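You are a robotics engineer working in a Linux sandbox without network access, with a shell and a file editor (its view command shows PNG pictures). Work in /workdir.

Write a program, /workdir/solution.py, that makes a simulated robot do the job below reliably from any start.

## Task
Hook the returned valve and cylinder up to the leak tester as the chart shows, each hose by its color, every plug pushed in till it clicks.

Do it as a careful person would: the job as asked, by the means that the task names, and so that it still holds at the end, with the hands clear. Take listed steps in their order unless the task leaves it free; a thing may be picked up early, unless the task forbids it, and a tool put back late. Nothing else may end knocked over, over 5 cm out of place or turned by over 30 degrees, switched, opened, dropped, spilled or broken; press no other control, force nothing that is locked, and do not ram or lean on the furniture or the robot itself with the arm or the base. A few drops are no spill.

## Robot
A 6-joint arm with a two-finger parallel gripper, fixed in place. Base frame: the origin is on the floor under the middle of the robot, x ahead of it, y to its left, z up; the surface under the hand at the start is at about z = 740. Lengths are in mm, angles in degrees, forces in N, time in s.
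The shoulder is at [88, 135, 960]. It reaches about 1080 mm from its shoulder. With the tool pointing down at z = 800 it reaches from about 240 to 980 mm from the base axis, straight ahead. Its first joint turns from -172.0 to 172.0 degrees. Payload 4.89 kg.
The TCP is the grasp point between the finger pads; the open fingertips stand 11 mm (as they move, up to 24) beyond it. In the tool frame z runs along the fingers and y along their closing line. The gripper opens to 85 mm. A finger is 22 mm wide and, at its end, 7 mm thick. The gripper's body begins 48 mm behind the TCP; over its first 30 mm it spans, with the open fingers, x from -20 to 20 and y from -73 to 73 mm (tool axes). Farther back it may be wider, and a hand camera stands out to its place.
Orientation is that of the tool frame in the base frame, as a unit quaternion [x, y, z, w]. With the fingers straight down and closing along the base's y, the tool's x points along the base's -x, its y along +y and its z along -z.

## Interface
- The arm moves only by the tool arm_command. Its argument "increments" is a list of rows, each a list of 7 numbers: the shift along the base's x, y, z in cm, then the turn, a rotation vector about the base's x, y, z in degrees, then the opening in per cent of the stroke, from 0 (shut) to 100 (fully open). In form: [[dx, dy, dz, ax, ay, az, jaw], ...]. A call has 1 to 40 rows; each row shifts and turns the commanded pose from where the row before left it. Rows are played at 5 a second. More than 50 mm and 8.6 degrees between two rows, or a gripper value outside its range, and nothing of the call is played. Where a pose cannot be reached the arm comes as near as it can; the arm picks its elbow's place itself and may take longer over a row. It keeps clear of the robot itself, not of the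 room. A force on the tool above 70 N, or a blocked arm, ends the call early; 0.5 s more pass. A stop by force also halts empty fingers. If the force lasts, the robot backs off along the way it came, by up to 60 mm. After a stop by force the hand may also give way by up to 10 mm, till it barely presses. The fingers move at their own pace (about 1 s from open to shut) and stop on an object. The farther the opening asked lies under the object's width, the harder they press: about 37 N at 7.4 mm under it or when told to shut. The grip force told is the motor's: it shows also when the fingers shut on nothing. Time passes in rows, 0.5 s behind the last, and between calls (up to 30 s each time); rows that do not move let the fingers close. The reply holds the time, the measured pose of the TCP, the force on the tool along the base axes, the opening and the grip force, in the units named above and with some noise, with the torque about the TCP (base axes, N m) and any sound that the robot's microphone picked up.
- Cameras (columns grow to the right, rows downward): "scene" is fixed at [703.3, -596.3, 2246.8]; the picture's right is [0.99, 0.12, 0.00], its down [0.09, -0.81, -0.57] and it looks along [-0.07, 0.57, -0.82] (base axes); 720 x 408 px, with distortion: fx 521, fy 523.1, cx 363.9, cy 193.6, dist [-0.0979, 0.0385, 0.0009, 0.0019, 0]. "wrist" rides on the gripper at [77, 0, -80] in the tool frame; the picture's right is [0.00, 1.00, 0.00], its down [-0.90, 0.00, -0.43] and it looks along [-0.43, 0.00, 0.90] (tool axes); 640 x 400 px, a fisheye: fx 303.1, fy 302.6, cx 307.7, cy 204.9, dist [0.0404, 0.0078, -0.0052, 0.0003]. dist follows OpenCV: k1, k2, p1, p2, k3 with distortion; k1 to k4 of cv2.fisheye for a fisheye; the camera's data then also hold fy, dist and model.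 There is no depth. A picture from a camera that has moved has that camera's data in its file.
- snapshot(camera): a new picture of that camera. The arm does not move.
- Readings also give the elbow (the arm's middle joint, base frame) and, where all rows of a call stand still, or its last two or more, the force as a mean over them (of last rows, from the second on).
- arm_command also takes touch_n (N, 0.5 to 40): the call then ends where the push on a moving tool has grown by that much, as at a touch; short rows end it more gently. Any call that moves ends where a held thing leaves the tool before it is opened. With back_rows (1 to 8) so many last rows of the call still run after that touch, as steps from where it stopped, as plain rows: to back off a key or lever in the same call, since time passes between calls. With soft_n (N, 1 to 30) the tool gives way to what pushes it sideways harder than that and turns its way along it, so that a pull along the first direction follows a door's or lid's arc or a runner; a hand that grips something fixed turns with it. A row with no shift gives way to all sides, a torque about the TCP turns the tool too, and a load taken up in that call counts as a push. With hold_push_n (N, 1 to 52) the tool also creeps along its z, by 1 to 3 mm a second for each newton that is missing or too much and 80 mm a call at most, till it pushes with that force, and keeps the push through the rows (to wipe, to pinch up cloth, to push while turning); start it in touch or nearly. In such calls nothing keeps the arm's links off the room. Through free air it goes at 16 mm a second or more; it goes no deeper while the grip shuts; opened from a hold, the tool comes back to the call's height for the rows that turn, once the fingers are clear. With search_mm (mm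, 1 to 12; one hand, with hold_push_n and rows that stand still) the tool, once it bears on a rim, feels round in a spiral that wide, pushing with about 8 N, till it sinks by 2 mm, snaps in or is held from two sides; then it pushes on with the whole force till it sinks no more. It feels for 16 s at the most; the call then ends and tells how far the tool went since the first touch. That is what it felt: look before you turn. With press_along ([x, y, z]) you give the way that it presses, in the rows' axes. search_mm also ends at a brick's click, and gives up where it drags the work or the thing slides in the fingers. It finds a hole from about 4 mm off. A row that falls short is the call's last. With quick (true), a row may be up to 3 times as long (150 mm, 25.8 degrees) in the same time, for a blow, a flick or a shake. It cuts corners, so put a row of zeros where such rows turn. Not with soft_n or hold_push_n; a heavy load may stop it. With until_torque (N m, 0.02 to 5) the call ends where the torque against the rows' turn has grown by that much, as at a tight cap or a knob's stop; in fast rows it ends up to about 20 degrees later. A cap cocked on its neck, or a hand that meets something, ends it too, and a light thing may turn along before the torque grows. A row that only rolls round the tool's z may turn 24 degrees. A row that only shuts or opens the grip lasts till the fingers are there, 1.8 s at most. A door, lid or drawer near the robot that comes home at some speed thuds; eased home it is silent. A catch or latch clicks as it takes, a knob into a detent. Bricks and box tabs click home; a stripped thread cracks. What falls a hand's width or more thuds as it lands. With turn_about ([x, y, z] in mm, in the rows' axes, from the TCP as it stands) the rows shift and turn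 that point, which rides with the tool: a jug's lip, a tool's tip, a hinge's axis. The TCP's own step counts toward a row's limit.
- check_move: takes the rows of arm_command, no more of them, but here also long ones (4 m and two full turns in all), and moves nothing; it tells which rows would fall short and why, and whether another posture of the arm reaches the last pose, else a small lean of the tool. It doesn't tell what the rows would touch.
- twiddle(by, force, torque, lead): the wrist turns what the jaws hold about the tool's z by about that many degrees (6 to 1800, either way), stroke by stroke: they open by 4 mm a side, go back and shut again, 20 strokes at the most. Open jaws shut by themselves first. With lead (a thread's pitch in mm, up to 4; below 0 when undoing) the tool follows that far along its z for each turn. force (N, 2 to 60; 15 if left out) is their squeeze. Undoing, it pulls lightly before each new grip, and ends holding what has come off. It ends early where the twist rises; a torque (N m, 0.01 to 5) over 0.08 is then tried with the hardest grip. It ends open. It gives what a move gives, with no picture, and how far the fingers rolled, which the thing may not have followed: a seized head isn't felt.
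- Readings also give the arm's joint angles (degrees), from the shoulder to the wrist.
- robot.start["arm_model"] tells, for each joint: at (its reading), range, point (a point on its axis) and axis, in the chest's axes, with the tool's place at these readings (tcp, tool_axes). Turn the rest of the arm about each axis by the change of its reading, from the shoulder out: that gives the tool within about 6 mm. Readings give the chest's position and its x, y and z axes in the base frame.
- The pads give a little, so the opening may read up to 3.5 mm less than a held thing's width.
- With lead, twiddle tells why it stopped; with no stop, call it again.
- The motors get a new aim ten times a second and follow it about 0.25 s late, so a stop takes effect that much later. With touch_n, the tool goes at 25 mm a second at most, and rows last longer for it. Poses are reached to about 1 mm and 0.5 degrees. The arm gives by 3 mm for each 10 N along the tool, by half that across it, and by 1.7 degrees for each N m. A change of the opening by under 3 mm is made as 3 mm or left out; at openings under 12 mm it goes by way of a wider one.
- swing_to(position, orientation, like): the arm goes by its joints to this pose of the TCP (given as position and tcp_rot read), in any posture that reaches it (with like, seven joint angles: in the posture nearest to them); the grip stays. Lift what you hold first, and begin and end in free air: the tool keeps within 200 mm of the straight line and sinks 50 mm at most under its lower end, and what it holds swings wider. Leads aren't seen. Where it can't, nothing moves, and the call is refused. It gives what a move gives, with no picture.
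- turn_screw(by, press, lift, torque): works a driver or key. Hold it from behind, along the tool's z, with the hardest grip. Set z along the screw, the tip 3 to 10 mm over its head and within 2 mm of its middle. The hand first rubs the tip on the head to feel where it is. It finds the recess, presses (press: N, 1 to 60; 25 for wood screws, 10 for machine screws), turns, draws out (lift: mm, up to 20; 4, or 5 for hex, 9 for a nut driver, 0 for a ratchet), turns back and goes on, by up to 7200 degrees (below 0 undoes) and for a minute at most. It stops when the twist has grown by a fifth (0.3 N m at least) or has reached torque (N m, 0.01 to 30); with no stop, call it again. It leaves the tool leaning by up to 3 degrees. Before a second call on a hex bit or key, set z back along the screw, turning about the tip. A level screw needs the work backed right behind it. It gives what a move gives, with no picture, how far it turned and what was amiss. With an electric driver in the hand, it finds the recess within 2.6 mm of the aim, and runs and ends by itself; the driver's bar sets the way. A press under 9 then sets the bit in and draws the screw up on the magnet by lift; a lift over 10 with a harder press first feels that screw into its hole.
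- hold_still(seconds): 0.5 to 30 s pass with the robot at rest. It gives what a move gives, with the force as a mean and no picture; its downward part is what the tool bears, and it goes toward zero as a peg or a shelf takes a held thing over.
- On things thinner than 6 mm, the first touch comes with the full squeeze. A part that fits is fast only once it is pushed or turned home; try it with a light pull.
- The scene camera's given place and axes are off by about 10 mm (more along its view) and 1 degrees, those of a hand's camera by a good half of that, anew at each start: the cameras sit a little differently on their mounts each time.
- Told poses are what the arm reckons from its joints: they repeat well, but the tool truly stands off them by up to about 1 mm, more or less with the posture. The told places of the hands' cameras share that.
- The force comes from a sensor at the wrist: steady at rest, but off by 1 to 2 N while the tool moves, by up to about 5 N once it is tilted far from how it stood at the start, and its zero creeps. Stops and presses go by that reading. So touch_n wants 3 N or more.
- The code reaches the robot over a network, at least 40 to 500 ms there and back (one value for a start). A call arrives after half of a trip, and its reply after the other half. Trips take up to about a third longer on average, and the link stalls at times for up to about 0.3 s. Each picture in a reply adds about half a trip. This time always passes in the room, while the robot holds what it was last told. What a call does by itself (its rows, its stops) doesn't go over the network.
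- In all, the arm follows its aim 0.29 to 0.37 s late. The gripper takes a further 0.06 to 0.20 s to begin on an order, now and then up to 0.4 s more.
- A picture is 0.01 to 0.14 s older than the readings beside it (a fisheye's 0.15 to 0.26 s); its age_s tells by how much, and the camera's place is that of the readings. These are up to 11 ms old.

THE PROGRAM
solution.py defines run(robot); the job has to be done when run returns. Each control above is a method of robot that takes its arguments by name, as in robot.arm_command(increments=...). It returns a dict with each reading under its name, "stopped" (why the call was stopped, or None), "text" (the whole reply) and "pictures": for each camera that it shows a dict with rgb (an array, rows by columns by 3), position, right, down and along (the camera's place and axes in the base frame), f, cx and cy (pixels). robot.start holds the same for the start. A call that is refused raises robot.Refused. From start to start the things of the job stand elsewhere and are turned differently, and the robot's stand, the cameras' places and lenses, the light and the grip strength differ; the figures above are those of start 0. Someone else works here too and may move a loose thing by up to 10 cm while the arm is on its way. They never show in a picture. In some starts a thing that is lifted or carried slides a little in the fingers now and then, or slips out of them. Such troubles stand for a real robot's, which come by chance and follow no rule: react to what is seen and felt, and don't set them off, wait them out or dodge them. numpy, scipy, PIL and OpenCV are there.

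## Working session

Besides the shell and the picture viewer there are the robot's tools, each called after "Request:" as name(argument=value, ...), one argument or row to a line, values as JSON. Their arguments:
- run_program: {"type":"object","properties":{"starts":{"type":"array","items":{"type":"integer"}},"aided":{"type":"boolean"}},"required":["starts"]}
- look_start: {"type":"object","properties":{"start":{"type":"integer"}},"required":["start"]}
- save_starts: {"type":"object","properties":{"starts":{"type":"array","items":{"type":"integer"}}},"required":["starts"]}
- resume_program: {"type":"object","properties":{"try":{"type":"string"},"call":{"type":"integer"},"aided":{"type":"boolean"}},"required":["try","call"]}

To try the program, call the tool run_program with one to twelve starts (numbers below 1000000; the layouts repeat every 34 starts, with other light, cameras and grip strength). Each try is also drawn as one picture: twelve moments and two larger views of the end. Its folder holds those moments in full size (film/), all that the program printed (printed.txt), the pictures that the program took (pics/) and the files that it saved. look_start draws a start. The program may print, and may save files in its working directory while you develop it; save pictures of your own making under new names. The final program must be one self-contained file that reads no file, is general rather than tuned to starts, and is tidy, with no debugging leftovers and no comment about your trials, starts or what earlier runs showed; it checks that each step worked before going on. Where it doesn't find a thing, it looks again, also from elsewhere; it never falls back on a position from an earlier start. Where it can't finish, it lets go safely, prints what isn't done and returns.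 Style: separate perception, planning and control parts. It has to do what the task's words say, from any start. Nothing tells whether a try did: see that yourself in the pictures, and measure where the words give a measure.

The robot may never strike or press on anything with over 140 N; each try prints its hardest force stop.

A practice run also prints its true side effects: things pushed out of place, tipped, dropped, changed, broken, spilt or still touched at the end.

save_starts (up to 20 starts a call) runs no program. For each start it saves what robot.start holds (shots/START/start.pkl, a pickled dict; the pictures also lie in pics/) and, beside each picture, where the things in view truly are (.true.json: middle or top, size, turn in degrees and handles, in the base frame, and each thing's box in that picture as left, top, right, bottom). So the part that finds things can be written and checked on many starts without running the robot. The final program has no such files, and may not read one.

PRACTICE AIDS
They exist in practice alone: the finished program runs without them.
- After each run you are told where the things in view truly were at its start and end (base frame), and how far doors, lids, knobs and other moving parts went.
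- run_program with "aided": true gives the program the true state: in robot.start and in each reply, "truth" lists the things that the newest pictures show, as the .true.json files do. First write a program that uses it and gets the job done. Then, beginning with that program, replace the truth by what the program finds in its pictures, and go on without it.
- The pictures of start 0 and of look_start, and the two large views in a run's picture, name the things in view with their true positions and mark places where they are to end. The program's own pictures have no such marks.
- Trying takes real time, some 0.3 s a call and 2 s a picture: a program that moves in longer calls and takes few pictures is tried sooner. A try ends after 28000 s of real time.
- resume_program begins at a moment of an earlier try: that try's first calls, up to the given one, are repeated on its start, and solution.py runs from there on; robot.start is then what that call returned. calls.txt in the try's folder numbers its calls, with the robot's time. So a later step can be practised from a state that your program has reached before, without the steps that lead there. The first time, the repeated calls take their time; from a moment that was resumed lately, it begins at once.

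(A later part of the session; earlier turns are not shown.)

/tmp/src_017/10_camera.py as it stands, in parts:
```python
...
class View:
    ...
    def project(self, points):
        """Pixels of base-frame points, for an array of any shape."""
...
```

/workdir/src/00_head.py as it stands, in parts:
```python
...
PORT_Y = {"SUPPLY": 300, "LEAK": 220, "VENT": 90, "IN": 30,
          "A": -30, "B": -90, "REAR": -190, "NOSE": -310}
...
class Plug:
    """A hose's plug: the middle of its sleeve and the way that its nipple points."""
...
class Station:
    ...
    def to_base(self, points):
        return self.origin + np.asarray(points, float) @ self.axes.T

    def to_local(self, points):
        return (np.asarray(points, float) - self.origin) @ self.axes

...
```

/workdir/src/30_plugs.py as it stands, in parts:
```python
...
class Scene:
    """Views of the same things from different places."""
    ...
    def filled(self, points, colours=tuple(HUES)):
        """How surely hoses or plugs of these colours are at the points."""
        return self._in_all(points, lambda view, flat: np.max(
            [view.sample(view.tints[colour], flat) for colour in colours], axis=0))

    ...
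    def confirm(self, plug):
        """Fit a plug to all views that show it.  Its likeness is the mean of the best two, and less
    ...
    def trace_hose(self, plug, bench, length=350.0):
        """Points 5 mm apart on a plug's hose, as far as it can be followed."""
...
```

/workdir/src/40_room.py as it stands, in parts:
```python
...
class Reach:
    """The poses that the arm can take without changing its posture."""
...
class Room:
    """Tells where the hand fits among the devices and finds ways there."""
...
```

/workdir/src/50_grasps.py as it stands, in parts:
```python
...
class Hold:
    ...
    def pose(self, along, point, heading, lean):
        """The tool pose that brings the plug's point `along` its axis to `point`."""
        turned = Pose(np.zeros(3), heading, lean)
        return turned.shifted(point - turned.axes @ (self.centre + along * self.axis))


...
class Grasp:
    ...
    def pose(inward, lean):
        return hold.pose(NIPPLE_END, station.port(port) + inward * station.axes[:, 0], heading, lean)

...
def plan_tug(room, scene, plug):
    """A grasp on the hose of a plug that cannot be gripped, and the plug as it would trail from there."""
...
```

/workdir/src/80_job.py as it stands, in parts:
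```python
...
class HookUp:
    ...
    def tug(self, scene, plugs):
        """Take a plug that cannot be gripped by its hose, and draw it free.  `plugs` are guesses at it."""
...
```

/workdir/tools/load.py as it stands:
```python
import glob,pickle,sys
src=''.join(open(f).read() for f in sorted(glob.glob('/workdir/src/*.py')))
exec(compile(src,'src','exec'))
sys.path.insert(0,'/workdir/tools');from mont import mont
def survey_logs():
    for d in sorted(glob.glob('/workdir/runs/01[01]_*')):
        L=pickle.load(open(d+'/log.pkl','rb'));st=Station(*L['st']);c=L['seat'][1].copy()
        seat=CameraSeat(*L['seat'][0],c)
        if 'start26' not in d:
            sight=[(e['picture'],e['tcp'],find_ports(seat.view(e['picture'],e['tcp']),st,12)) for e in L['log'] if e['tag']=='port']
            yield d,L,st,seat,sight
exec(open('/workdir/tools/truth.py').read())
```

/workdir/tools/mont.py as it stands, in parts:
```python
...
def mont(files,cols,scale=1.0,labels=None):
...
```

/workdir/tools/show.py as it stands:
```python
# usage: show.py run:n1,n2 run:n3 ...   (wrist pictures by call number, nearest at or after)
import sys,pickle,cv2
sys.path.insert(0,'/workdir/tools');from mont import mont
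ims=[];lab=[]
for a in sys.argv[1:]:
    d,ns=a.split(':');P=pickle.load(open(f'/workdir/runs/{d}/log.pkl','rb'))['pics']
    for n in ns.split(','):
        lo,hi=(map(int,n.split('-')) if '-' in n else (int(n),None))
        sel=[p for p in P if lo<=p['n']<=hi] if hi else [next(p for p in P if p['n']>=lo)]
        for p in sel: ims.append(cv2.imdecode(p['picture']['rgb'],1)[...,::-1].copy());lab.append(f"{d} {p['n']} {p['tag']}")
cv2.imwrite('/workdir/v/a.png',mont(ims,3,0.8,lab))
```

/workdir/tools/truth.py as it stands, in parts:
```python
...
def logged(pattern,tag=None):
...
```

Request:
run_program(
  starts=[63,64,66,54,37,38,39,44,47,61,101,80],
  aided=true,
)

```text
start 63: the program ran to its end; ended at 1040 s after 488 calls; force stops 0; side effects: none; picture: runs/018_start63/film.png
truly, at the start (base frame, mm): blue air hose middle [423.0, 400.0, 744.0]; blue hose plug middle [549.0, 330.0, 748.0], turned 87.0 degrees; blue hose plug middle [566.0, 379.0, 748.0], turned -132.0 degrees; green air hose middle [582.0, 524.0, 745.0]; green hose plug middle [639.0, 410.0, 748.0], turned 45.0 degrees; green hose plug middle [690.0, 423.0, 748.0], turned 14.0 degrees; red air hose middle [825.0, 211.0, 744.0]; red hose plug middle [723.0, 313.0, 748.0], turned -177.0 degrees; red hose plug middle [765.0, 343.0, 748.0], turned 53.0 degrees; yellow air hose middle [539.0, 146.0, 744.0]; yellow hose plug middle [467.0, 270.0, 748.0], turned 166.0 degrees; yellow hose plug middle [516.0, 288.0, 748.0], turned 149.0 degrees
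truly, at the end (base frame, mm): blue air hose middle [462.0, 485.0, 771.0]; blue hose plug middle [646.0, 477.0, 790.0], turned -45.0 degrees; blue hose plug middle [455.0, 667.0, 790.0], turned 70.0 degrees; green air hose middle [486.0, 452.0, 766.0]; green hose plug middle [604.0, 519.0, 790.0], turned -64.0 degrees; green hose plug middle [512.0, 611.0, 790.0], turned -50.0 degrees; red air hose middle [649.0, 282.0, 766.0]; red hose plug middle [689.0, 434.0, 790.0], turned -49.0 degrees; red hose plug middle [802.0, 321.0, 790.0], turned 131.0 degrees; yellow air hose middle [717.0, 222.0, 768.0]; yellow hose plug middle [731.0, 392.0, 790.0], turned -45.0 degrees; yellow hose plug middle [886.0, 236.0, 790.0], turned 114.0 degrees
All four hoses are connected.

start 64: the program ran to its end; ended at 1399 s after 563 calls; force stops 0; side effects: none; picture: runs/018_start64/film.png
truly, at the start (base frame, mm): blue air hose middle [469.0, 555.0, 744.0]; blue hose plug middle [509.0, 428.0, 748.0], turned 26.0 degrees; blue hose plug middle [560.0, 439.0, 748.0], turned -180.0 degrees; green air hose middle [473.0, 648.0, 744.0]; green hose plug middle [548.0, 526.0, 748.0], turned 177.0 degrees; green hose plug middle [586.0, 561.0, 748.0], turned 178.0 degrees; red air hose middle [724.0, 298.0, 744.0]; red hose plug middle [657.0, 426.0, 748.0], turned 166.0 degrees; red hose plug middle [707.0, 441.0, 748.0], turned 35.0 degrees; yellow air hose middle [945.0, 231.0, 744.0]; yellow hose plug middle [822.0, 304.0, 748.0], turned -166.0 degrees; yellow hose plug middle [856.0, 343.0, 748.0], turned 178.0 degrees
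truly, at the end (base frame, mm): blue air hose middle [551.0, 567.0, 778.0]; blue hose plug middle [717.0, 547.0, 790.0], turned -43.0 degrees; blue hose plug middle [526.0, 737.0, 790.0], turned -38.0 degrees; green air hose middle [531.0, 539.0, 765.0]; green hose plug middle [674.0, 590.0, 790.0], turned -47.0 degrees; green hose plug middle [582.0, 681.0, 790.0], turned -39.0 degrees; red air hose middle [721.0, 351.0, 767.0]; red hose plug middle [759.0, 505.0, 790.0], turned -51.0 degrees; red hose plug middle [872.0, 392.0, 790.0], turned -107.0 degrees; yellow air hose middle [798.0, 305.0, 776.0]; yellow hose plug middle [801.0, 462.0, 790.0], turned 136.0 degrees; yellow hose plug middle [957.0, 306.0, 790.0], turned -167.0 degrees; hook-up chart middle [908.0, 603.0, 873.0], turned -42.0 degrees
Setback with the yellow hose: a finger met something 3 mm early.
All four hoses are connected.

start 66: the program ran to its end; ended at 1116 s after 481 calls; force stops 0; side effects: none; picture: runs/018_start66/film.png
truly, at the start (base frame, mm): blue air hose middle [425.0, 522.0, 745.0]; blue hose plug middle [460.0, 381.0, 748.0], turned 62.0 degrees; blue hose plug middle [501.0, 403.0, 749.0], turned -46.0 degrees; green air hose middle [540.0, 380.0, 744.0]; green hose plug middle [618.0, 259.0, 748.0], turned 179.0 degrees; green hose plug middle [656.0, 295.0, 748.0], turned -171.0 degrees; red air hose middle [870.0, 134.0, 744.0]; red hose plug middle [748.0, 211.0, 748.0], turned -164.0 degrees; red hose plug middle [783.0, 249.0, 748.0], turned 66.0 degrees; yellow air hose middle [782.0, 53.0, 744.0]; yellow hose plug middle [658.0, 125.0, 748.0], turned -165.0 degrees; yellow hose plug middle [692.0, 165.0, 748.0], turned 179.0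 degrees
truly, at the end (base frame, mm): blue air hose middle [534.0, 413.0, 775.0]; blue hose plug middle [526.0, 597.0, 790.0], turned 126.0 degrees; blue hose plug middle [716.0, 406.0, 790.0], turned 128.0 degrees; green air hose middle [531.0, 398.0, 765.0]; green hose plug middle [675.0, 448.0, 790.0], turned -48.0 degrees; green hose plug middle [583.0, 540.0, 790.0], turned -88.0 degrees; red air hose middle [720.0, 210.0, 765.0]; red hose plug middle [760.0, 363.0, 790.0], turned -41.0 degrees; red hose plug middle [872.0, 250.0, 790.0], turned -8.0 degrees; yellow air hose middle [788.0, 151.0, 767.0]; yellow hose plug middle [802.0, 321.0, 790.0], turned -48.0 degrees; yellow hose plug middle [957.0, 165.0, 790.0], turned -4.0 degrees; hook-up chart middle [912.0, 467.0, 873.0], turned -49.0 degrees
All four hoses are connected.

start 54: the program ran to its end; ended at 1548 s after 692 calls; force stops 0; side effects: none; picture: runs/018_start54/film.png
truly, at the start (base frame, mm): blue air hose middle [440.0, 362.0, 744.0]; blue hose plug middle [509.0, 234.0, 748.0], turned 51.0 degrees; blue hose plug middle [548.0, 270.0, 748.0], turned 166.0 degrees; green air hose middle [421.0, 420.0, 746.0]; green hose plug middle [537.0, 333.0, 749.0], turned 36.0 degrees; green hose plug middle [563.0, 396.0, 748.0], turned 69.0 degrees; red air hose middle [906.0, 198.0, 744.0]; red hose plug middle [796.0, 262.0, 748.0], turned -124.0 degrees; red hose plug middle [811.0, 311.0, 748.0], turned 94.0 degrees; yellow air hose middle [652.0, 72.0, 744.0]; yellow hose plug middle [576.0, 194.0, 748.0], turned 168.0 degrees; yellow hose plug middle [624.0, 213.0, 748.0], turned 151.0 degrees
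truly, at the end (base frame, mm): blue air hose middle [561.0, 410.0, 781.0]; blue hose plug middle [716.0, 406.0, 790.0], turned 135.0 degrees; blue hose plug middle [526.0, 597.0, 790.0], turned 71.0 degrees; green air hose middle [530.0, 399.0, 766.0]; green hose plug middle [674.0, 449.0, 790.0], turned -47.0 degrees; green hose plug middle [582.0, 540.0, 790.0], turned -57.0 degrees; red air hose middle [706.0, 234.0, 765.0]; red hose plug middle [759.0, 363.0, 790.0], turned -62.0 degrees; red hose plug middle [872.0, 251.0, 790.0], turned -34.0 degrees; yellow air hose middle [788.0, 151.0, 766.0]; yellow hose plug middle [802.0, 321.0, 789.0], turned -33.0 degrees; yellow hose plug middle [957.0, 166.0, 790.0], turned -21.0 degrees
Setback with the blue hose: the fingers shut to 0.0 mm.
All four hoses are connected.

start 37: the program ran to its end; ended at 1144 s after 526 calls; force stops 0; side effects: none; picture: runs/018_start37/film.png
truly, at the start (base frame, mm): blue air hose middle [479.0, 444.0, 744.0]; blue hose plug middle [587.0, 349.0, 748.0], turned 75.0 degrees; blue hose plug middle [614.0, 393.0, 748.0], turned -144.0 degrees; green air hose middle [372.0, 585.0, 744.0]; green hose plug middle [492.0, 507.0, 748.0], turned -149.0 degrees; green hose plug middle [512.0, 554.0, 748.0], turned -156.0 degrees; red air hose middle [799.0, 292.0, 744.0]; red hose plug middle [677.0, 355.0, 748.0], turned -137.0 degrees; red hose plug middle [700.0, 401.0, 748.0], turned 77.0 degrees; yellow air hose middle [708.0, 42.0, 744.0]; yellow hose plug middle [654.0, 176.0, 748.0], turned 157.0 degrees; yellow hose plug middle [705.0, 186.0, 748.0], turned 141.0 degrees
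truly, at the end (base frame, mm): blue air hose middle [468.0, 494.0, 776.0]; blue hose plug middle [455.0, 667.0, 790.0], turned -89.0 degrees; blue hose plug middle [646.0, 477.0, 790.0], turned -47.0 degrees; green air hose middle [469.0, 460.0, 767.0]; green hose plug middle [603.0, 519.0, 790.0], turned 153.0 degrees; green hose plug middle [512.0, 611.0, 790.0], turned 137.0 degrees; red air hose middle [641.0, 292.0, 765.0]; red hose plug middle [689.0, 434.0, 790.0], turned -43.0 degrees; red hose plug middle [802.0, 321.0, 790.0], turned -31.0 degrees; yellow air hose middle [717.0, 222.0, 767.0]; yellow hose plug middle [731.0, 392.0, 790.0], turned -43.0 degrees; yellow hose plug middle [887.0, 236.0, 790.0], turned -38.0 degrees; hook-up chart middle [847.0, 539.0, 873.0], turned -47.0 degrees
All four hoses are connected.

start 38: the program ran to its end; ended at 1071 s after 516 calls; force stops 0; side effects: none; picture: runs/018_start38/film.png
truly, at the start (base frame, mm): blue air hose middle [398.0, 452.0, 744.0]; blue hose plug middle [496.0, 347.0, 748.0], turned 69.0 degrees; blue hose plug middle [527.0, 388.0, 748.0], turned -150.0 degrees; green air hose middle [474.0, 697.0, 744.0]; green hose plug middle [525.0, 574.0, 748.0], turned 98.0 degrees; green hose plug middle [574.0, 589.0, 748.0], turned 176.0 degrees; red air hose middle [725.0, 249.0, 745.0]; red hose plug middle [674.0, 381.0, 748.0], turned 12.0 degrees; red hose plug middle [723.0, 395.0, 748.0], turned 10.0 degrees; yellow air hose middle [677.0, 182.0, 745.0]; yellow hose plug middle [571.0, 277.0, 748.0], turned 46.0 degrees; yellow hose plug middle [594.0, 298.0, 749.0], turned 34.0 degrees
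truly, at the end (base frame, mm): blue air hose middle [498.0, 520.0, 771.0]; blue hose plug middle [681.0, 512.0, 790.0], turned -35.0 degrees; blue hose plug middle [491.0, 703.0, 790.0], turned -69.0 degrees; green air hose middle [515.0, 490.0, 765.0]; green hose plug middle [639.0, 554.0, 790.0], turned -60.0 degrees; green hose plug middle [547.0, 646.0, 790.0], turned -89.0 degrees; red air hose middle [745.0, 295.0, 771.0]; red hose plug middle [724.0, 469.0, 790.0], turned 134.0 degrees; red hose plug middle [837.0, 355.0, 790.0], turned 134.0 degrees; yellow air hose middle [747.0, 263.0, 766.0]; yellow hose plug middle [766.0, 426.0, 790.0], turned 132.0 degrees; yellow hose plug middle [922.0, 272.0, 790.0], turned 129.0 degrees
Setback with the yellow hose: there is no room for the fingers at the plug.
Setback with the yellow hose: the hand was held up on its way.
All four hoses are connected.

start 39: the program ran to its end; ended at 1059 s after 482 calls; force stops 0; side effects: none; picture: runs/018_start39/film.png
truly, at the start (base frame, mm): blue air hose middle [469.0, 424.0, 744.0]; blue hose plug middle [497.0, 283.0, 748.0], turned 37.0 degrees; blue hose plug middle [545.0, 302.0, 748.0], turned 178.0 degrees; green air hose middle [511.0, 526.0, 744.0]; green hose plug middle [569.0, 395.0, 748.0], turned 179.0 degrees; green hose plug middle [612.0, 424.0, 748.0], turned 171.0 degrees; red air hose middle [812.0, 139.0, 744.0]; red hose plug middle [724.0, 255.0, 748.0], turned -168.0 degrees; red hose plug middle [778.0, 278.0, 748.0], turned 44.0 degrees; yellow air hose middle [755.0, 104.0, 747.0]; yellow hose plug middle [616.0, 135.0, 748.0], turned 69.0 degrees; yellow hose plug middle [630.0, 172.0, 748.0], turned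 71.0 degrees
truly, at the end (base frame, mm): blue air hose middle [569.0, 378.0, 771.0]; blue hose plug middle [752.0, 370.0, 790.0], turned -45.0 degrees; blue hose plug middle [561.0, 561.0, 790.0], turned -79.0 degrees; green air hose middle [567.0, 362.0, 765.0]; green hose plug middle [710.0, 413.0, 790.0], turned -60.0 degrees; green hose plug middle [618.0, 505.0, 790.0], turned 139.0 degrees; red air hose middle [755.0, 175.0, 765.0]; red hose plug middle [794.0, 327.0, 790.0], turned -39.0 degrees; red hose plug middle [908.0, 215.0, 790.0], turned 2.0 degrees; yellow air hose middle [823.0, 116.0, 767.0]; yellow hose plug middle [837.0, 286.0, 790.0], turned -42.0 degrees; yellow hose plug middle [993.0, 130.0, 790.0], turned 11.0 degrees; hook-up chart middle [934.0, 443.0, 873.0], turned -47.0 degrees
All four hoses are connected.

start 44: the program ran to its end; ended at 1575 s after 715 calls; force stops 0; side effects: none; picture: runs/018_start44/film.png
truly, at the start (base frame, mm): blue air hose middle [529.0, 437.0, 744.0]; blue hose plug middle [596.0, 321.0, 748.0], turned 40.0 degrees; blue hose plug middle [643.0, 343.0, 748.0], turned -168.0 degrees; green air hose middle [448.0, 587.0, 744.0]; green hose plug middle [537.0, 475.0, 748.0], turned 87.0 degrees; green hose plug middle [571.0, 514.0, 748.0], turned -174.0 degrees; red air hose middle [880.0, 199.0, 745.0]; red hose plug middle [765.0, 283.0, 749.0], turned -26.0 degrees; red hose plug middle [818.0, 320.0, 750.0], turned -87.0 degrees; yellow air hose middle [775.0, 191.0, 745.0]; yellow hose plug middle [635.0, 212.0, 748.0], turned 72.0 degrees; yellow hose plug middle [649.0, 261.0, 748.0], turned 72.0 degrees
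truly, at the end (base frame, mm): blue air hose middle [515.0, 462.0, 777.0]; blue hose plug middle [682.0, 441.0, 790.0], turned -43.0 degrees; blue hose plug middle [491.0, 631.0, 790.0], turned -33.0 degrees; green air hose middle [495.0, 434.0, 765.0]; green hose plug middle [639.0, 484.0, 790.0], turned -46.0 degrees; green hose plug middle [547.0, 576.0, 790.0], turned 137.0 degrees; red air hose middle [685.0, 246.0, 770.0]; red hose plug middle [837.0, 285.0, 790.0], turned 142.0 degrees; red hose plug middle [724.0, 399.0, 790.0], turned 136.0 degrees; yellow air hose middle [752.0, 186.0, 770.0]; yellow hose plug middle [767.0, 356.0, 790.0], turned -40.0 degrees; yellow hose plug middle [922.0, 201.0, 790.0], turned 118.0 degrees
Setback with the red hose: the fingers shut to 0.0 mm.
Setback with the blue hose: there is no room for the fingers at the plug.
All four hoses are connected.

start 47: the program ran to its end; ended at 1405 s after 581 calls; force stops 0; side effects: none; picture: runs/018_start47/film.png
truly, at the start (base frame, mm): blue air hose middle [486.0, 448.0, 744.0]; blue hose plug middle [493.0, 305.0, 748.0], turned 29.0 degrees; blue hose plug middle [544.0, 316.0, 748.0], turned 170.0 degrees; green air hose middle [607.0, 488.0, 747.0]; green hose plug middle [667.0, 375.0, 749.0], turned 28.0 degrees; green hose plug middle [717.0, 391.0, 750.0], turned 69.0 degrees; red air hose middle [926.0, 107.0, 744.0]; red hose plug middle [827.0, 212.0, 748.0], turned -178.0 degrees; red hose plug middle [870.0, 240.0, 748.0], turned 51.0 degrees; yellow air hose middle [737.0, 176.0, 744.0]; yellow hose plug middle [656.0, 294.0, 748.0], turned 170.0 degrees; yellow hose plug middle [704.0, 315.0, 748.0], turned 153.0 degrees
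truly, at the end (base frame, mm): blue air hose middle [533.0, 413.0, 774.0]; blue hose plug middle [716.0, 405.0, 790.0], turned -48.0 degrees; blue hose plug middle [526.0, 597.0, 790.0], turned -58.0 degrees; green air hose middle [557.0, 380.0, 770.0]; green hose plug middle [674.0, 448.0, 790.0], turned 143.0 degrees; green hose plug middle [583.0, 540.0, 790.0], turned 144.0 degrees; red air hose middle [720.0, 210.0, 765.0]; red hose plug middle [760.0, 363.0, 790.0], turned -43.0 degrees; red hose plug middle [872.0, 250.0, 790.0], turned 120.0 degrees; yellow air hose middle [788.0, 151.0, 767.0]; yellow hose plug middle [802.0, 321.0, 790.0], turned -43.0 degrees; yellow hose plug middle [957.0, 165.0, 790.0], turned 128.0 degrees; hook-up chart middle [910.0, 465.0, 873.0], turned -46.0 degrees
Setback with the yellow hose: the hand was held up on its way.
All four hoses are connected.

start 61: the program ran to its end; ended at 2149 s after 823 calls; force stops 0; side effects: none; picture: runs/018_start61/film.png
truly, at the start (base frame, mm): blue air hose middle [389.0, 356.0, 744.0]; blue hose plug middle [502.0, 267.0, 748.0], turned 78.0 degrees; blue hose plug middle [527.0, 313.0, 748.0], turned -141.0 degrees; green air hose middle [477.0, 517.0, 744.0]; green hose plug middle [486.0, 374.0, 748.0], turned 158.0 degrees; green hose plug middle [536.0, 386.0, 748.0], turned 150.0 degrees; red air hose middle [797.0, 210.0, 745.0]; red hose plug middle [709.0, 323.0, 749.0], turned -90.0 degrees; red hose plug middle [759.0, 350.0, 748.0], turned 45.0 degrees; yellow air hose middle [735.0, 206.0, 745.0]; yellow hose plug middle [602.0, 258.0, 748.0], turned -125.0 degrees; yellow hose plug middle [627.0, 303.0, 748.0], turned -123.0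 degrees
truly, at the end (base frame, mm): blue air hose middle [462.0, 484.0, 771.0]; blue hose plug middle [646.0, 477.0, 790.0], turned -42.0 degrees; blue hose plug middle [455.0, 667.0, 790.0], turned -77.0 degrees; green air hose middle [460.0, 469.0, 765.0]; green hose plug middle [604.0, 519.0, 790.0], turned -49.0 degrees; green hose plug middle [512.0, 611.0, 790.0], turned -118.0 degrees; red air hose middle [655.0, 287.0, 769.0]; red hose plug middle [801.0, 320.0, 789.0], turned -33.0 degrees; red hose plug middle [689.0, 433.0, 790.0], turned -44.0 degrees; yellow air hose middle [733.0, 240.0, 772.0]; yellow hose plug middle [731.0, 391.0, 790.0], turned -45.0 degrees; yellow hose plug middle [887.0, 236.0, 790.0], turned -48.0 degrees
Setback with the yellow hose: there is no room for the fingers at the plug or its hose.
Setback with the yellow hose: there is no room for the fingers at the plug or its hose.
Setback with the yellow hose: there is no room for the fingers at the plug or its hose.
Setback with the yellow hose: there is no room for the fingers at the plug or its hose.
Setback with the yellow hose: there is no room for the fingers at the plug or its hose.
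Setback with the yellow hose: the fingers shut to 5.0 mm.
Setback with the yellow hose: the hand was held up on its way.
Setback with the yellow hose: a finger met something 17 mm early.
Setback with the yellow hose: there is no room for the fingers at the plug or its hose.
Setback with the yellow hose: there is no room for the fingers at the plug or its hose.
Setback with the yellow hose: there is no room for the fingers at the plug or its hose.
Setback with the yellow hose: there is no room for the fingers at the plug or its hose.
Setback with the yellow hose: there is no room for the fingers at the plug or its hose.
Setback with the yellow hose: there is no room for the fingers at the plug or its hose.
Setback with the yellow hose: there is no room for the fingers at the plug or its hose.
Setback with the yellow hose: there is no room for the fingers at the plug or its hose.
Setback with the yellow hose: there is no room for the fingers at the plug or its hose.
Setback with the yellow hose: there is no room for the fingers at the plug or its hose.
All four hoses are connected.

start 101: the program ran to its end; ended at 1250 s after 555 calls; force stops 0; side effects: none; picture: runs/018_start101/film.png
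truly, at the start (base frame, mm): blue air hose middle [456.0, 445.0, 746.0]; blue hose plug middle [522.0, 305.0, 749.0], turned -37.0 degrees; blue hose plug middle [610.0, 414.0, 748.0], turned 72.0 degrees; green air hose middle [514.0, 373.0, 744.0]; green hose plug middle [630.0, 287.0, 748.0], turned -148.0 degrees; green hose plug middle [652.0, 338.0, 748.0], turned 87.0 degrees; red air hose middle [862.0, 176.0, 744.0]; red hose plug middle [746.0, 262.0, 748.0], turned -168.0 degrees; red hose plug middle [785.0, 298.0, 748.0], turned 61.0 degrees; yellow air hose middle [820.0, 59.0, 744.0]; yellow hose plug middle [688.0, 117.0, 748.0], turned -158.0 degrees; yellow hose plug middle [717.0, 160.0, 748.0], turned -175.0 degrees
truly, at the end (base frame, mm): blue air hose middle [533.0, 414.0, 771.0]; blue hose plug middle [717.0, 406.0, 790.0], turned -50.0 degrees; blue hose plug middle [526.0, 596.0, 790.0], turned -47.0 degrees; green air hose middle [531.0, 398.0, 765.0]; green hose plug middle [674.0, 448.0, 790.0], turned -46.0 degrees; green hose plug middle [583.0, 540.0, 790.0], turned -81.0 degrees; red air hose middle [721.0, 211.0, 764.0]; red hose plug middle [759.0, 363.0, 790.0], turned -39.0 degrees; red hose plug middle [873.0, 250.0, 790.0], turned 23.0 degrees; yellow air hose middle [799.0, 164.0, 773.0]; yellow hose plug middle [957.0, 166.0, 790.0], turned -41.0 degrees; yellow hose plug middle [802.0, 321.0, 790.0], turned 130.0 degrees; hook-up chart middle [904.0, 480.0, 873.0], turned -46.0 degrees
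Setback with the red hose: the fingers shut to 14.7 mm.
All four hoses are connected.

start 80: the program ran to its end; ended at 1955 s after 798 calls; force stops 0; side effects: none; picture: runs/018_start80/film.png
truly, at the start (base frame, mm): blue air hose middle [466.0, 532.0, 744.0]; blue hose plug middle [551.0, 417.0, 748.0], turned 65.0 degrees; blue hose plug middle [587.0, 455.0, 748.0], turned 179.0 degrees; green air hose middle [467.0, 652.0, 745.0]; green hose plug middle [486.0, 511.0, 748.0], turned -174.0 degrees; green hose plug middle [536.0, 524.0, 748.0], turned 168.0 degrees; red air hose middle [888.0, 290.0, 744.0]; red hose plug middle [761.0, 342.0, 748.0], turned -135.0 degrees; red hose plug middle [780.0, 391.0, 748.0], turned 81.0 degrees; yellow air hose middle [738.0, 260.0, 744.0]; yellow hose plug middle [594.0, 260.0, 748.0], turned -142.0 degrees; yellow hose plug middle [604.0, 311.0, 748.0], turned -151.0 degrees
truly, at the end (base frame, mm): blue air hose middle [471.0, 566.0, 779.0]; blue hose plug middle [456.0, 738.0, 790.0], turned -61.0 degrees; blue hose plug middle [646.0, 547.0, 790.0], turned -44.0 degrees; green air hose middle [472.0, 530.0, 768.0]; green hose plug middle [604.0, 590.0, 790.0], turned -49.0 degrees; green hose plug middle [512.0, 681.0, 790.0], turned -120.0 degrees; red air hose middle [640.0, 364.0, 765.0]; red hose plug middle [689.0, 504.0, 790.0], turned -39.0 degrees; red hose plug middle [801.0, 391.0, 790.0], turned -16.0 degrees; yellow air hose middle [717.0, 293.0, 767.0]; yellow hose plug middle [731.0, 462.0, 790.0], turned -44.0 degrees; yellow hose plug middle [887.0, 307.0, 790.0], turned -18.0 degrees
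All four hoses are connected.
```

```bash
cd /workdir && python3 tools/brief.py 40 '018_start61' '018_start80' '018_start54' '018_start44' | sed 's/there is no room for the fingers at the plug/no room/'; grep -c SHORT runs/018*/log.txt | grep -v ':0'; tail -qn1 runs/018*/log.txt
```

```text
== 018_start61
   now y[-196,-95]h101 y[-147,-80]h104 r[-21,-139]h71 r[-76,-123]h73 g[-197,70]h-121 g[-153,44]h-122 b[-211,-2]h-73 b[-260,-17]h-73
27 y[-147,-80]h104->out lay_down   now y[-269,-79]h64 y[-319,-78]h95 r[-173,-223]h25 r[-161,-242]h-7L0.70 y[-310,-144]h78L0.61 y[-317,-179]h-100L0.60
54 b[-211,-1]h-73->out lay_down   now b[-321,80]h-92 r[-206,-237]h-154L0.50
90 g[-153,44]h-121->LEAK SNAP   now g[-172,74]h-70
131 g[-172,74]h-70->VENT SNAP   now b[-471,132]h-131 y[-316,-180]h-100L0.61
173 r[-162,-241]h-7->REAR tug lay_down   now y[-263,-196]h161 y[-278,-238]h159 r[-123,-82]h89L0.70 y[-107,-315]h169L0.51
206 r[-123,-82]h89->out tug lay_down <stop None>   now r[-179,-85]h97 r[-55,-132]h48 b[-471,132]h-133 y[-311,-292]h-127 y[-321,-280]h138L0.70 y[-248,-247]h29L0.66 y[-302,-277]h52L0.60
233 r[-55,-132]h48->REAR SNAP   now r[-140,-53]h88 y[-333,-271]h-167L0.68 y[-321,-295]h-137L0.60 y[-277,-261]h7L0.51
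274 r[-140,-53]h88->A SNAP   now y[-303,-276]h43L0.67 y[-249,-241]h26L0.59 y[-235,-226]h-151L0.51
326 y[-323,-298]h-144->B tug !!  no room   now y[-318,-285]h-38L0.69 y[-299,-267]h-154L0.66 y[-261,-247]h30L0.54
347 y[-334,-270]h-163->NOSE tug !!  no room   now 
368 y[-324,-298]h-147->B tug !!  no room   now y[-235,-226]h-151L0.51
389 y[-334,-270]h-163->NOSE tug !!  no room   now 
410 b[-321,80]h-93->SUPPLY SNAP   now b[-392,147]h-132L0.71
454 b[-392,146]h-132->IN SNAP   now y[-319,-275]h72L0.65 y[-321,-290]h-138L0.52
496 y[-319,-275]h72->NOSE tug !!  no room   now 
507 y[-277,-258]h9->B !!  the fingers shut to 5.0 mm   now y[-302,-275]h58L0.66 y[-310,-288]h-126L0.65 y[-257,-242]h34L0.58
528 y[-302,-275]h58->B tug lay_down <stop None> !!  the hand was held up on its way   now y[-344,-220]h-108 y[-327,-221]h-89 y[-308,-135]h-156L0.58
554 y[-327,-221]h-89->B tug lay_down   now y[-288,-128]h57 y[-370,-89]h101
581 y[-288,-128]h57->NOSE SNAP   now y[-75,-191]h86 y[-131,-295]h17L0.52
622 y[-75,-191]h86->B <stop None> !!  a finger met something 17 mm early   now y[-141,-297]h158L0.54
643 y[-74,-191]h86->B tug !!  no room   now 
654 y[-186,-276]h165->B tug !!  no room   now 
665 y[-75,-191]h86->B tug !!  no room   now 
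676 y[-186,-274]h161->B tug !!  no room   now 
687 y[-74,-191]h88->B tug !!  no room   now 
698 y[-186,-274]h161->B tug !!  no room   now 
709 y[-141,-298]h160->B tug !!  no room   now 
720 y[-186,-275]h162->B tug !!  no room   now 
731 y[-141,-298]h161->B tug !!  no room   now y[-130,-295]h17L0.52
742 y[-186,-274]h161->B tug !!  no room   now 
753 y[-130,-296]h17->B tug lay_down <stop None>   now y[-32,-258]h18 y[-114,-285]h-15L0.54
776 y[-32,-258]h18->B SNAP verify
== 018_start80
   now y[-250,-138]h126 y[-208,-108]h125 r[-27,-176]h114 g[-150,118]h-121 r[-74,-197]h114 g[-106,92]h-122 b[-171,5]h-90 b[-119,6]h-93
27 y[-208,-108]h125->out lay_down   now y[-320,-81]h91
62 b[-119,6]h-90->out lay_down   now g[-153,128]h-86 b[-254,28]h-93 b[-329,72]h-117
98 g[-153,128]h-86->out lay_down   now g[-182,79]h-110 g[-276,139]h-129 b[-256,17]h-94 b[-336,67]h-135 b[-250,145]h-24L0.52
132 g[-182,79]h-110->LEAK SNAP   now 
173 g[-278,138]h-119->VENT tug lay_down   now g[-278,157]h-119 b[-258,39]h-91 b[-322,72]h-121
194 g[-278,157]h-119->VENT tug lay_down   now g[-240,242]h-135 b[-291,133]h-127 b[-243,97]h-101
216 g[-240,242]h-135->VENT tug lay_down <stop None>   now g[-215,175]h-119 b[-242,73]h-97 b[-259,89]h-123
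239 g[-215,176]h-119->VENT tug lay_down   now g[-316,188]h-139
262 g[-316,188]h-139->VENT SNAP   now 
314 r[-75,-197]h114->out lay_down   now r[-58,-116]h63 r[-179,-79]h90
350 r[-58,-116]h63->REAR SNAP   now r[-169,-50]h81
391 r[-169,-50]h81->A SNAP   now 
441 y[-320,-81]h92->NOSE SNAP   now y[-410,-202]h141
485 y[-410,-202]h141->B lay_down   now y[-322,-173]h110
509 y[-322,-173]h110->B SNAP   now 
550 b[-242,73]h-96->SUPPLY tug lay_down   now b[-326,86]h-92 b[-340,104]h-89
578 b[-326,86]h-92->SUPPLY tug lay_down   now b[-314,56]h-89 b[-330,73]h-85L0.70
607 b[-314,56]h-89->SUPPLY tug lay_down   now b[-351,86]h-81L0.67 b[-375,99]h-82L0.67
634 b[-351,86]h-81->SUPPLY tug lay_down   now b[-288,81]h-83 b[-319,89]h-80L0.65
659 b[-319,89]h-80->IN tug lay_down   now b[-278,93]h-55 b[-382,81]h-93L0.67
686 b[-278,93]h-55->SUPPLY SNAP   now b[-257,147]h-95
730 b[-256,147]h-95->IN tug lay_down   now b[-260,167]h-118
752 b[-260,167]h-118->IN SNAP verify
== 018_start54
   now y[-261,-21]h67 y[-214,-41]h67 r[-57,-128]h118 r[-12,-104]h118 g[-190,104]h-72 b[-279,55]h-96 g[-128,131]h-69 b[-226,52]h-97
27 y[-214,-41]h67->out lay_down   now y[-320,-81]h92 y[-452,-117]h127
56 b[-227,53]h-97->out lay_down <stop None>   now g[-185,113]h-71 b[-319,79]h-94
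91 g[-129,130]h-68->LEAK SNAP   now g[-171,73]h-71
133 g[-171,73]h-71->VENT SNAP   now y[-452,-118]h126 b[-319,79]h-94
185 r[-56,-128]h118->out lay_down   now r[-180,-78]h91 r[-75,-121]h66
221 r[-75,-121]h66->REAR SNAP   now r[-145,-23]h85
263 r[-146,-23]h85->A SNAP   now y[-452,-117]h127 b[-319,79]h-93
313 y[-319,-81]h91->NOSE SNAP   now y[-368,-139]h126
358 y[-368,-139]h126->B lay_down   now y[-297,-110]h106
382 y[-297,-110]h106->B SNAP   now b[-319,79]h-94
435 b[-319,80]h-94->SUPPLY tug lay_down   now b[-401,90]h-121 b[-382,82]h-91
463 b[-382,82]h-91->SUPPLY tug lay_down <stop None>   now b[-414,122]h-122L0.68 b[-338,89]h-91L0.68
490 b[-338,89]h-91->SUPPLY SNAP   now b[-266,160]h-118
532 b[-266,160]h-118->IN tug lay_down   now b[-341,272]h-164L0.69
554 b[-341,272]h-164->IN lay_down   now b[-339,334]h-168L0.69
578 b[-339,334]h-168->IN lay_down   now b[-340,402]h-169L0.64
602 b[-340,402]h-169->IN <stop None> !!  the fingers shut to 0.0 mm   now b[-338,394]h-170L0.66
623 b[-338,394]h-170->IN tug lay_down   now b[-204,373]h104L0.64
646 b[-204,373]h104->IN SNAP verify
== 018_start44
   now y[-205,-100]h116 y[-161,-75]h117 r[-64,-142]h103 r[-1,-153]h65 b[-157,5]h-111 g[-39,159]h-89 g[-90,156]h-87 b[-108,-13]h-112
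27 y[-161,-75]h117->out lay_down   now y[-320,-79]h91
62 b[-108,-13]h-111->out lay_down <stop None>   now b[-321,81]h-93
96 g[-90,156]h-89->out lay_down   now g[-180,79]h-87 g[-37,136]h-47
129 g[-37,136]h-47->LEAK SNAP   now g[-167,62]h-68 b[-324,91]h-95L0.62
170 g[-167,62]h-68->VENT SNAP   now b[-320,81]h-91
219 r[-65,-142]h104->out lay_down   now r[-182,-80]h120 r[-294,-196]h158
256 r[-182,-80]h120->REAR SNAP   now b[-324,92]h-94L0.62
296 r[-294,-196]h158->A !!  the fingers shut to 0.0 mm   now r[-300,-180]h132
317 r[-300,-180]h132->A tug lay_down   now r[-254,-115]h105
339 r[-254,-115]h105->A SNAP   now b[-320,81]h-92
391 y[-321,-78]h90->NOSE SNAP   now y[-385,-160]h132
435 y[-385,-160]h132->B lay_down   now y[-323,-131]h111 b[-324,92]h-95L0.62
459 y[-323,-131]h111->B SNAP   now b[-320,81]h-92L0.71
510 b[-320,80]h-92->SUPPLY tug lay_down   now b[-374,92]h-62
544 b[-374,92]h-62->SUPPLY SNAP   now b[-247,200]h-102
585 b[-247,200]h-102->IN !!  no room   now 
599 b[-247,200]h-102->IN tug lay_down   now b[-243,208]h-103
622 b[-243,208]h-103->IN tug lay_down   now b[-253,212]h-106
645 b[-252,212]h-106->IN tug lay_down   now b[-257,234]h-112
668 b[-257,234]h-112->IN SNAP verify
[555 t1250] cpu 67
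[526 t1144] cpu 56
[516 t1071] cpu 66
[482 t1058] cpu 61
[715 t1574] cpu 107
[581 t1404] cpu 78
[692 t1548] cpu 95
[823 t2149] cpu 220
[488 t1040] cpu 52
[563 t1399] cpu 64
[481 t1116] cpu 70
[798 t1955] cpu 122
```

```bash
cd /workdir && python3 tools/show.py 018_start61:52,54,88,204,206,231,233,322,616,622,624,628
```

```text
(no output)
```

View /workdir/v/a.png

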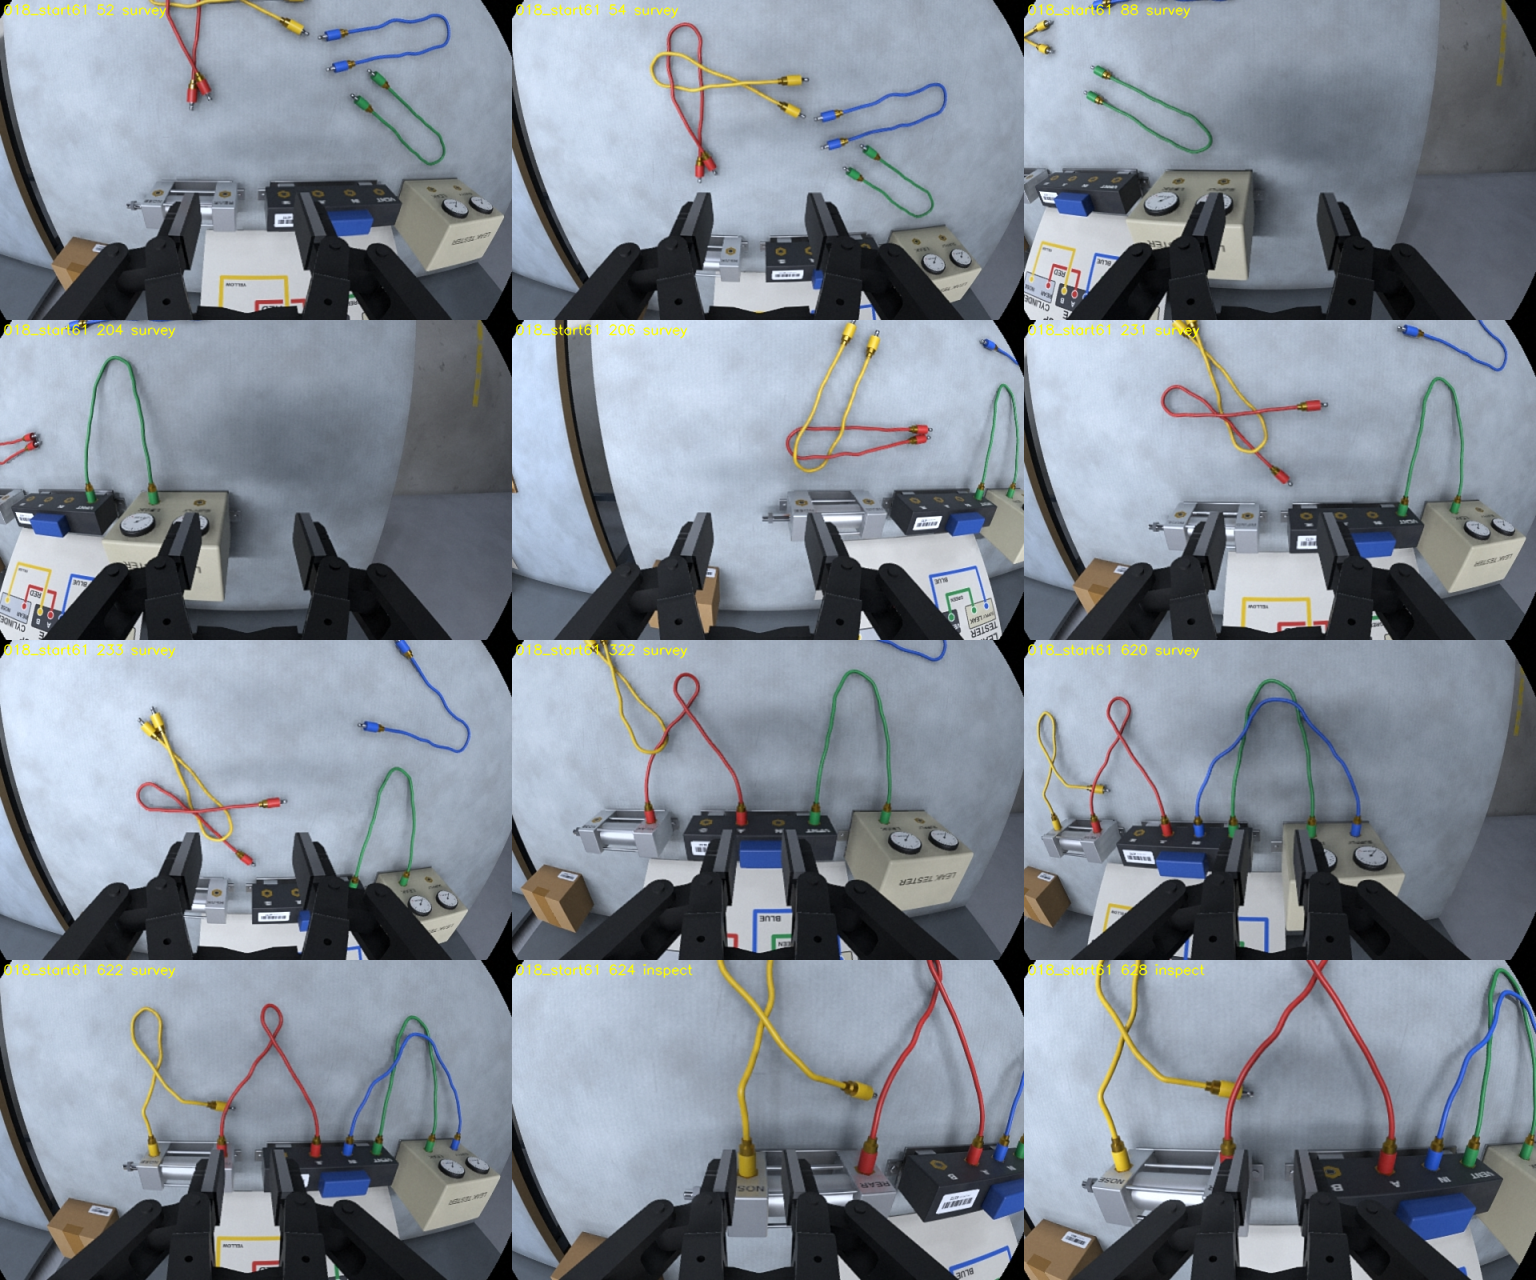

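```bash
cd /workdir && cat > /tmp/tug.py <<'E'
exec(open('/workdir/tools/load.py').read())
def scene_at(run,lo,hi,tag='inspect'):
    V=[];st=None
    for _,st,p,v in logged(run,tag):
        if lo<=p['n']<=hi: V.append(v);T=p['truth']
    return st,Scene(V),T
def draw(sc,pts_list,name='/workdir/v/a.png',k=1):
    ims=[]
    for v in sc.views:
        im=cv2.resize(v.picture['rgb'][...,::-1].copy(),None,fx=k,fy=k)
        for pts,c in pts_list:
            for q in v.project(np.reshape(pts,(-1,3))): cv2.circle(im,tuple((q*k).astype(int)),1,c,-1)
        ims.append(im)
    return ims
def dbg(run,lo,hi,col,xyz,h,plugged):
    st,sc,T=scene_at(run,lo,hi);room=Room(st,Reach(np.array([60.,0,960])),set(plugged))
    pl=Plug(col,st.to_base(xyz),st.heading+h);pl=sc.confirm(pl).plug if xyz[2]>5 else pl
    hose=sc.trace_hose(pl,st.origin[2],280.)
    print(run,lo,len(sc.views),st.to_local(pl.centre).round(),round(pl.heading-st.heading),len(hose))
    print(' ',' '.join(str(st.to_local(q).round().astype(int).tolist()).replace(' ','')+f"{sc.filled(q,[col]):.1f}" for q in hose[::3]))
    r=plan_tug(room,sc,pl);print('  tug',r and (st.to_local(r[0].pose.position).round(),round(r[0].cost,1)))
    return draw(sc,[(hose,(255,0,255))])
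E
cat > /tmp/u.py <<'E'
exec(open('/tmp/tug.py').read())
P=set(PORT_Y)-{'B'}
ims=dbg('018_start61',644,650,'yellow',[-74,-191,8.5],86,P)
ims+=dbg('018_start61',327,333,'yellow',[-323,-298,8.5],-144,P-{'NOSE'})
ims+=dbg('018_start61',655,661,'yellow',[-186,-276,4],165,P)
cv2.imwrite('/workdir/v/a.png',mont(ims,3,.8))
E
python3 /tmp/u.py; sed -n '/^\[622 /,/^\[66/p' runs/018_start61/log.txt | cut -c1-250
```

```text
018_start61 644 3 [ -73. -191.   11.] 74 56
  [-82,-223,20]1.0 [-85,-237,20]1.0 [-90,-251,24]0.9 [-99,-262,28]0.7 [-110,-272,29]1.0 [-121,-282,29]1.0 [-133,-291,25]1.0 [-145,-299,24]1.0 [-157,-308,20]1.0 [-167,-318,16]1.0 [-179,-327,13]1.0 [-192,-334,12]1.0 [-206,-338,8]1.0 [-220,-338,4]1.0 [-233,-331,3]0.9 [-240,-318,3]1.0 [-237,-304,3]1.0 [-227,-294,3]0.9 [-213,-291,3]1.0
  tug (array([-235., -328.,   26.]), np.float64(8.7))
018_start61 327 3 [-324. -295.    9.] -145 20
  [-295,-275,6]1.0 [-284,-266,3]1.0 [-273,-256,3]1.0 [-263,-247,3]1.0 [-252,-237,3]1.0 [-241,-228,3]1.0 [-229,-219,3]1.0
  tug None
018_start61 655 3 [-186. -276.    4.] 165 4
  [-154,-287,3]0.0 [-142,-296,3]0.7
  tug None
[622 t1705]     adv 1.1:-0 2.6:0 3.8:4 5.0:7 7.3:4 8.1:8 9.0:13 9.6:17 10.2:19 SNAP 14.1:13 14.2:2(-3,-1) 14.1:-7 14.1:-0 finger x -2.1
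[622 t1705]    survey => 2 views, y[-75, -191]h86L0.74 y[-131, -295]h17L0.52
[622 t1705] do_errand <yellow[-74.7, -190.7, 15.0] h86 p11.1 err[1.8, 1.9, 3.4] tilt73 L0 ->B c0 spot yellow[-130.0, -190.7, 9.5] h86 p0.0 err[-2.7, 57.1, -1.9] tilt73>
[628 t1715]    inspect => yellow[-73.1, -190.6, 11.9] h78 p3.6 err[1.3, 0.5, 0.5] tilt73
[633 t1729] grip G(P[-81.3, -196.6, 34.9] h74 l12 r-15 o34.0 c5.8); yellow[-73.1, -190.9, 10.5] h74 p-17.5 err[1.2, 0.5, -0.5] tilt73; 15.00; 19.50
[637 t1737]     call: stopped in row 7: the force on the tool changed by None [-1.2, -0.5, 0.8]
[638 t1739]   !! grip a finger met something 17 mm early
[638 t1739]   !! do_errand a finger met something 17 mm early
[638 t1739] recover <yellow[-74.7, -190.7, 15.0] h86 p11.1 err[1.8, 1.9, 3.4] tilt73 L0 ->B c0 spot yellow[-130.0, -190.7, 9.5] h86 p0.0 err[-2.7, 57.1, -1.9] tilt73>
[643 t1750]    survey => 2 views, y[-74, -191]h86L0.73 y[-141, -297]h158L0.54
[643 t1750] do_errand <yellow[-74.5, -190.7, 15.0] h86 p11.0 err[1.8, 1.8, 3.4] tilt73 L0 ->B c0 spot yellow[-130.0, -190.7, 9.5] h86 p0.0 err[-2.4, 57.2, -1.9] tilt73>
[649 t1760]    inspect => yellow[-73.3, -190.6, 12.4] h78 p3.1 err[1.2, 0.7, 1.0] tilt73
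[649 t1760] tug ; <filter object at 0x7fef22b1ebf0>
[649 t1760]   !! tug there is no room for the fingers at the plug or its hose
[649 t1760]   !! do_errand there is no room for the fingers at the plug or its hose
[649 t1760] recover <yellow[-74.5, -190.7, 15.0] h86 p11.0 err[1.8, 1.8, 3.4] tilt73 L0 ->B c0 spot yellow[-130.0, -190.7, 9.5] h86 p0.0 err[-2.4, 57.2, -1.9] tilt73>
[654 t1772]    survey => 2 views, y[-75, -190]h86L0.73 y[-141, -298]h162L0.54
[654 t1772] do_errand <yellow[-185.6, -276.0, 40.9] h165 p0.0 err[87.4, 110.3, 29.6] tilt73 L0 ->B c0 spot yellow[-185.6, -276.0, 9.5] h95 p0.0 err[-73.9, 119.7, -1.9] tilt73>
[660 t1783]    inspect => None
```

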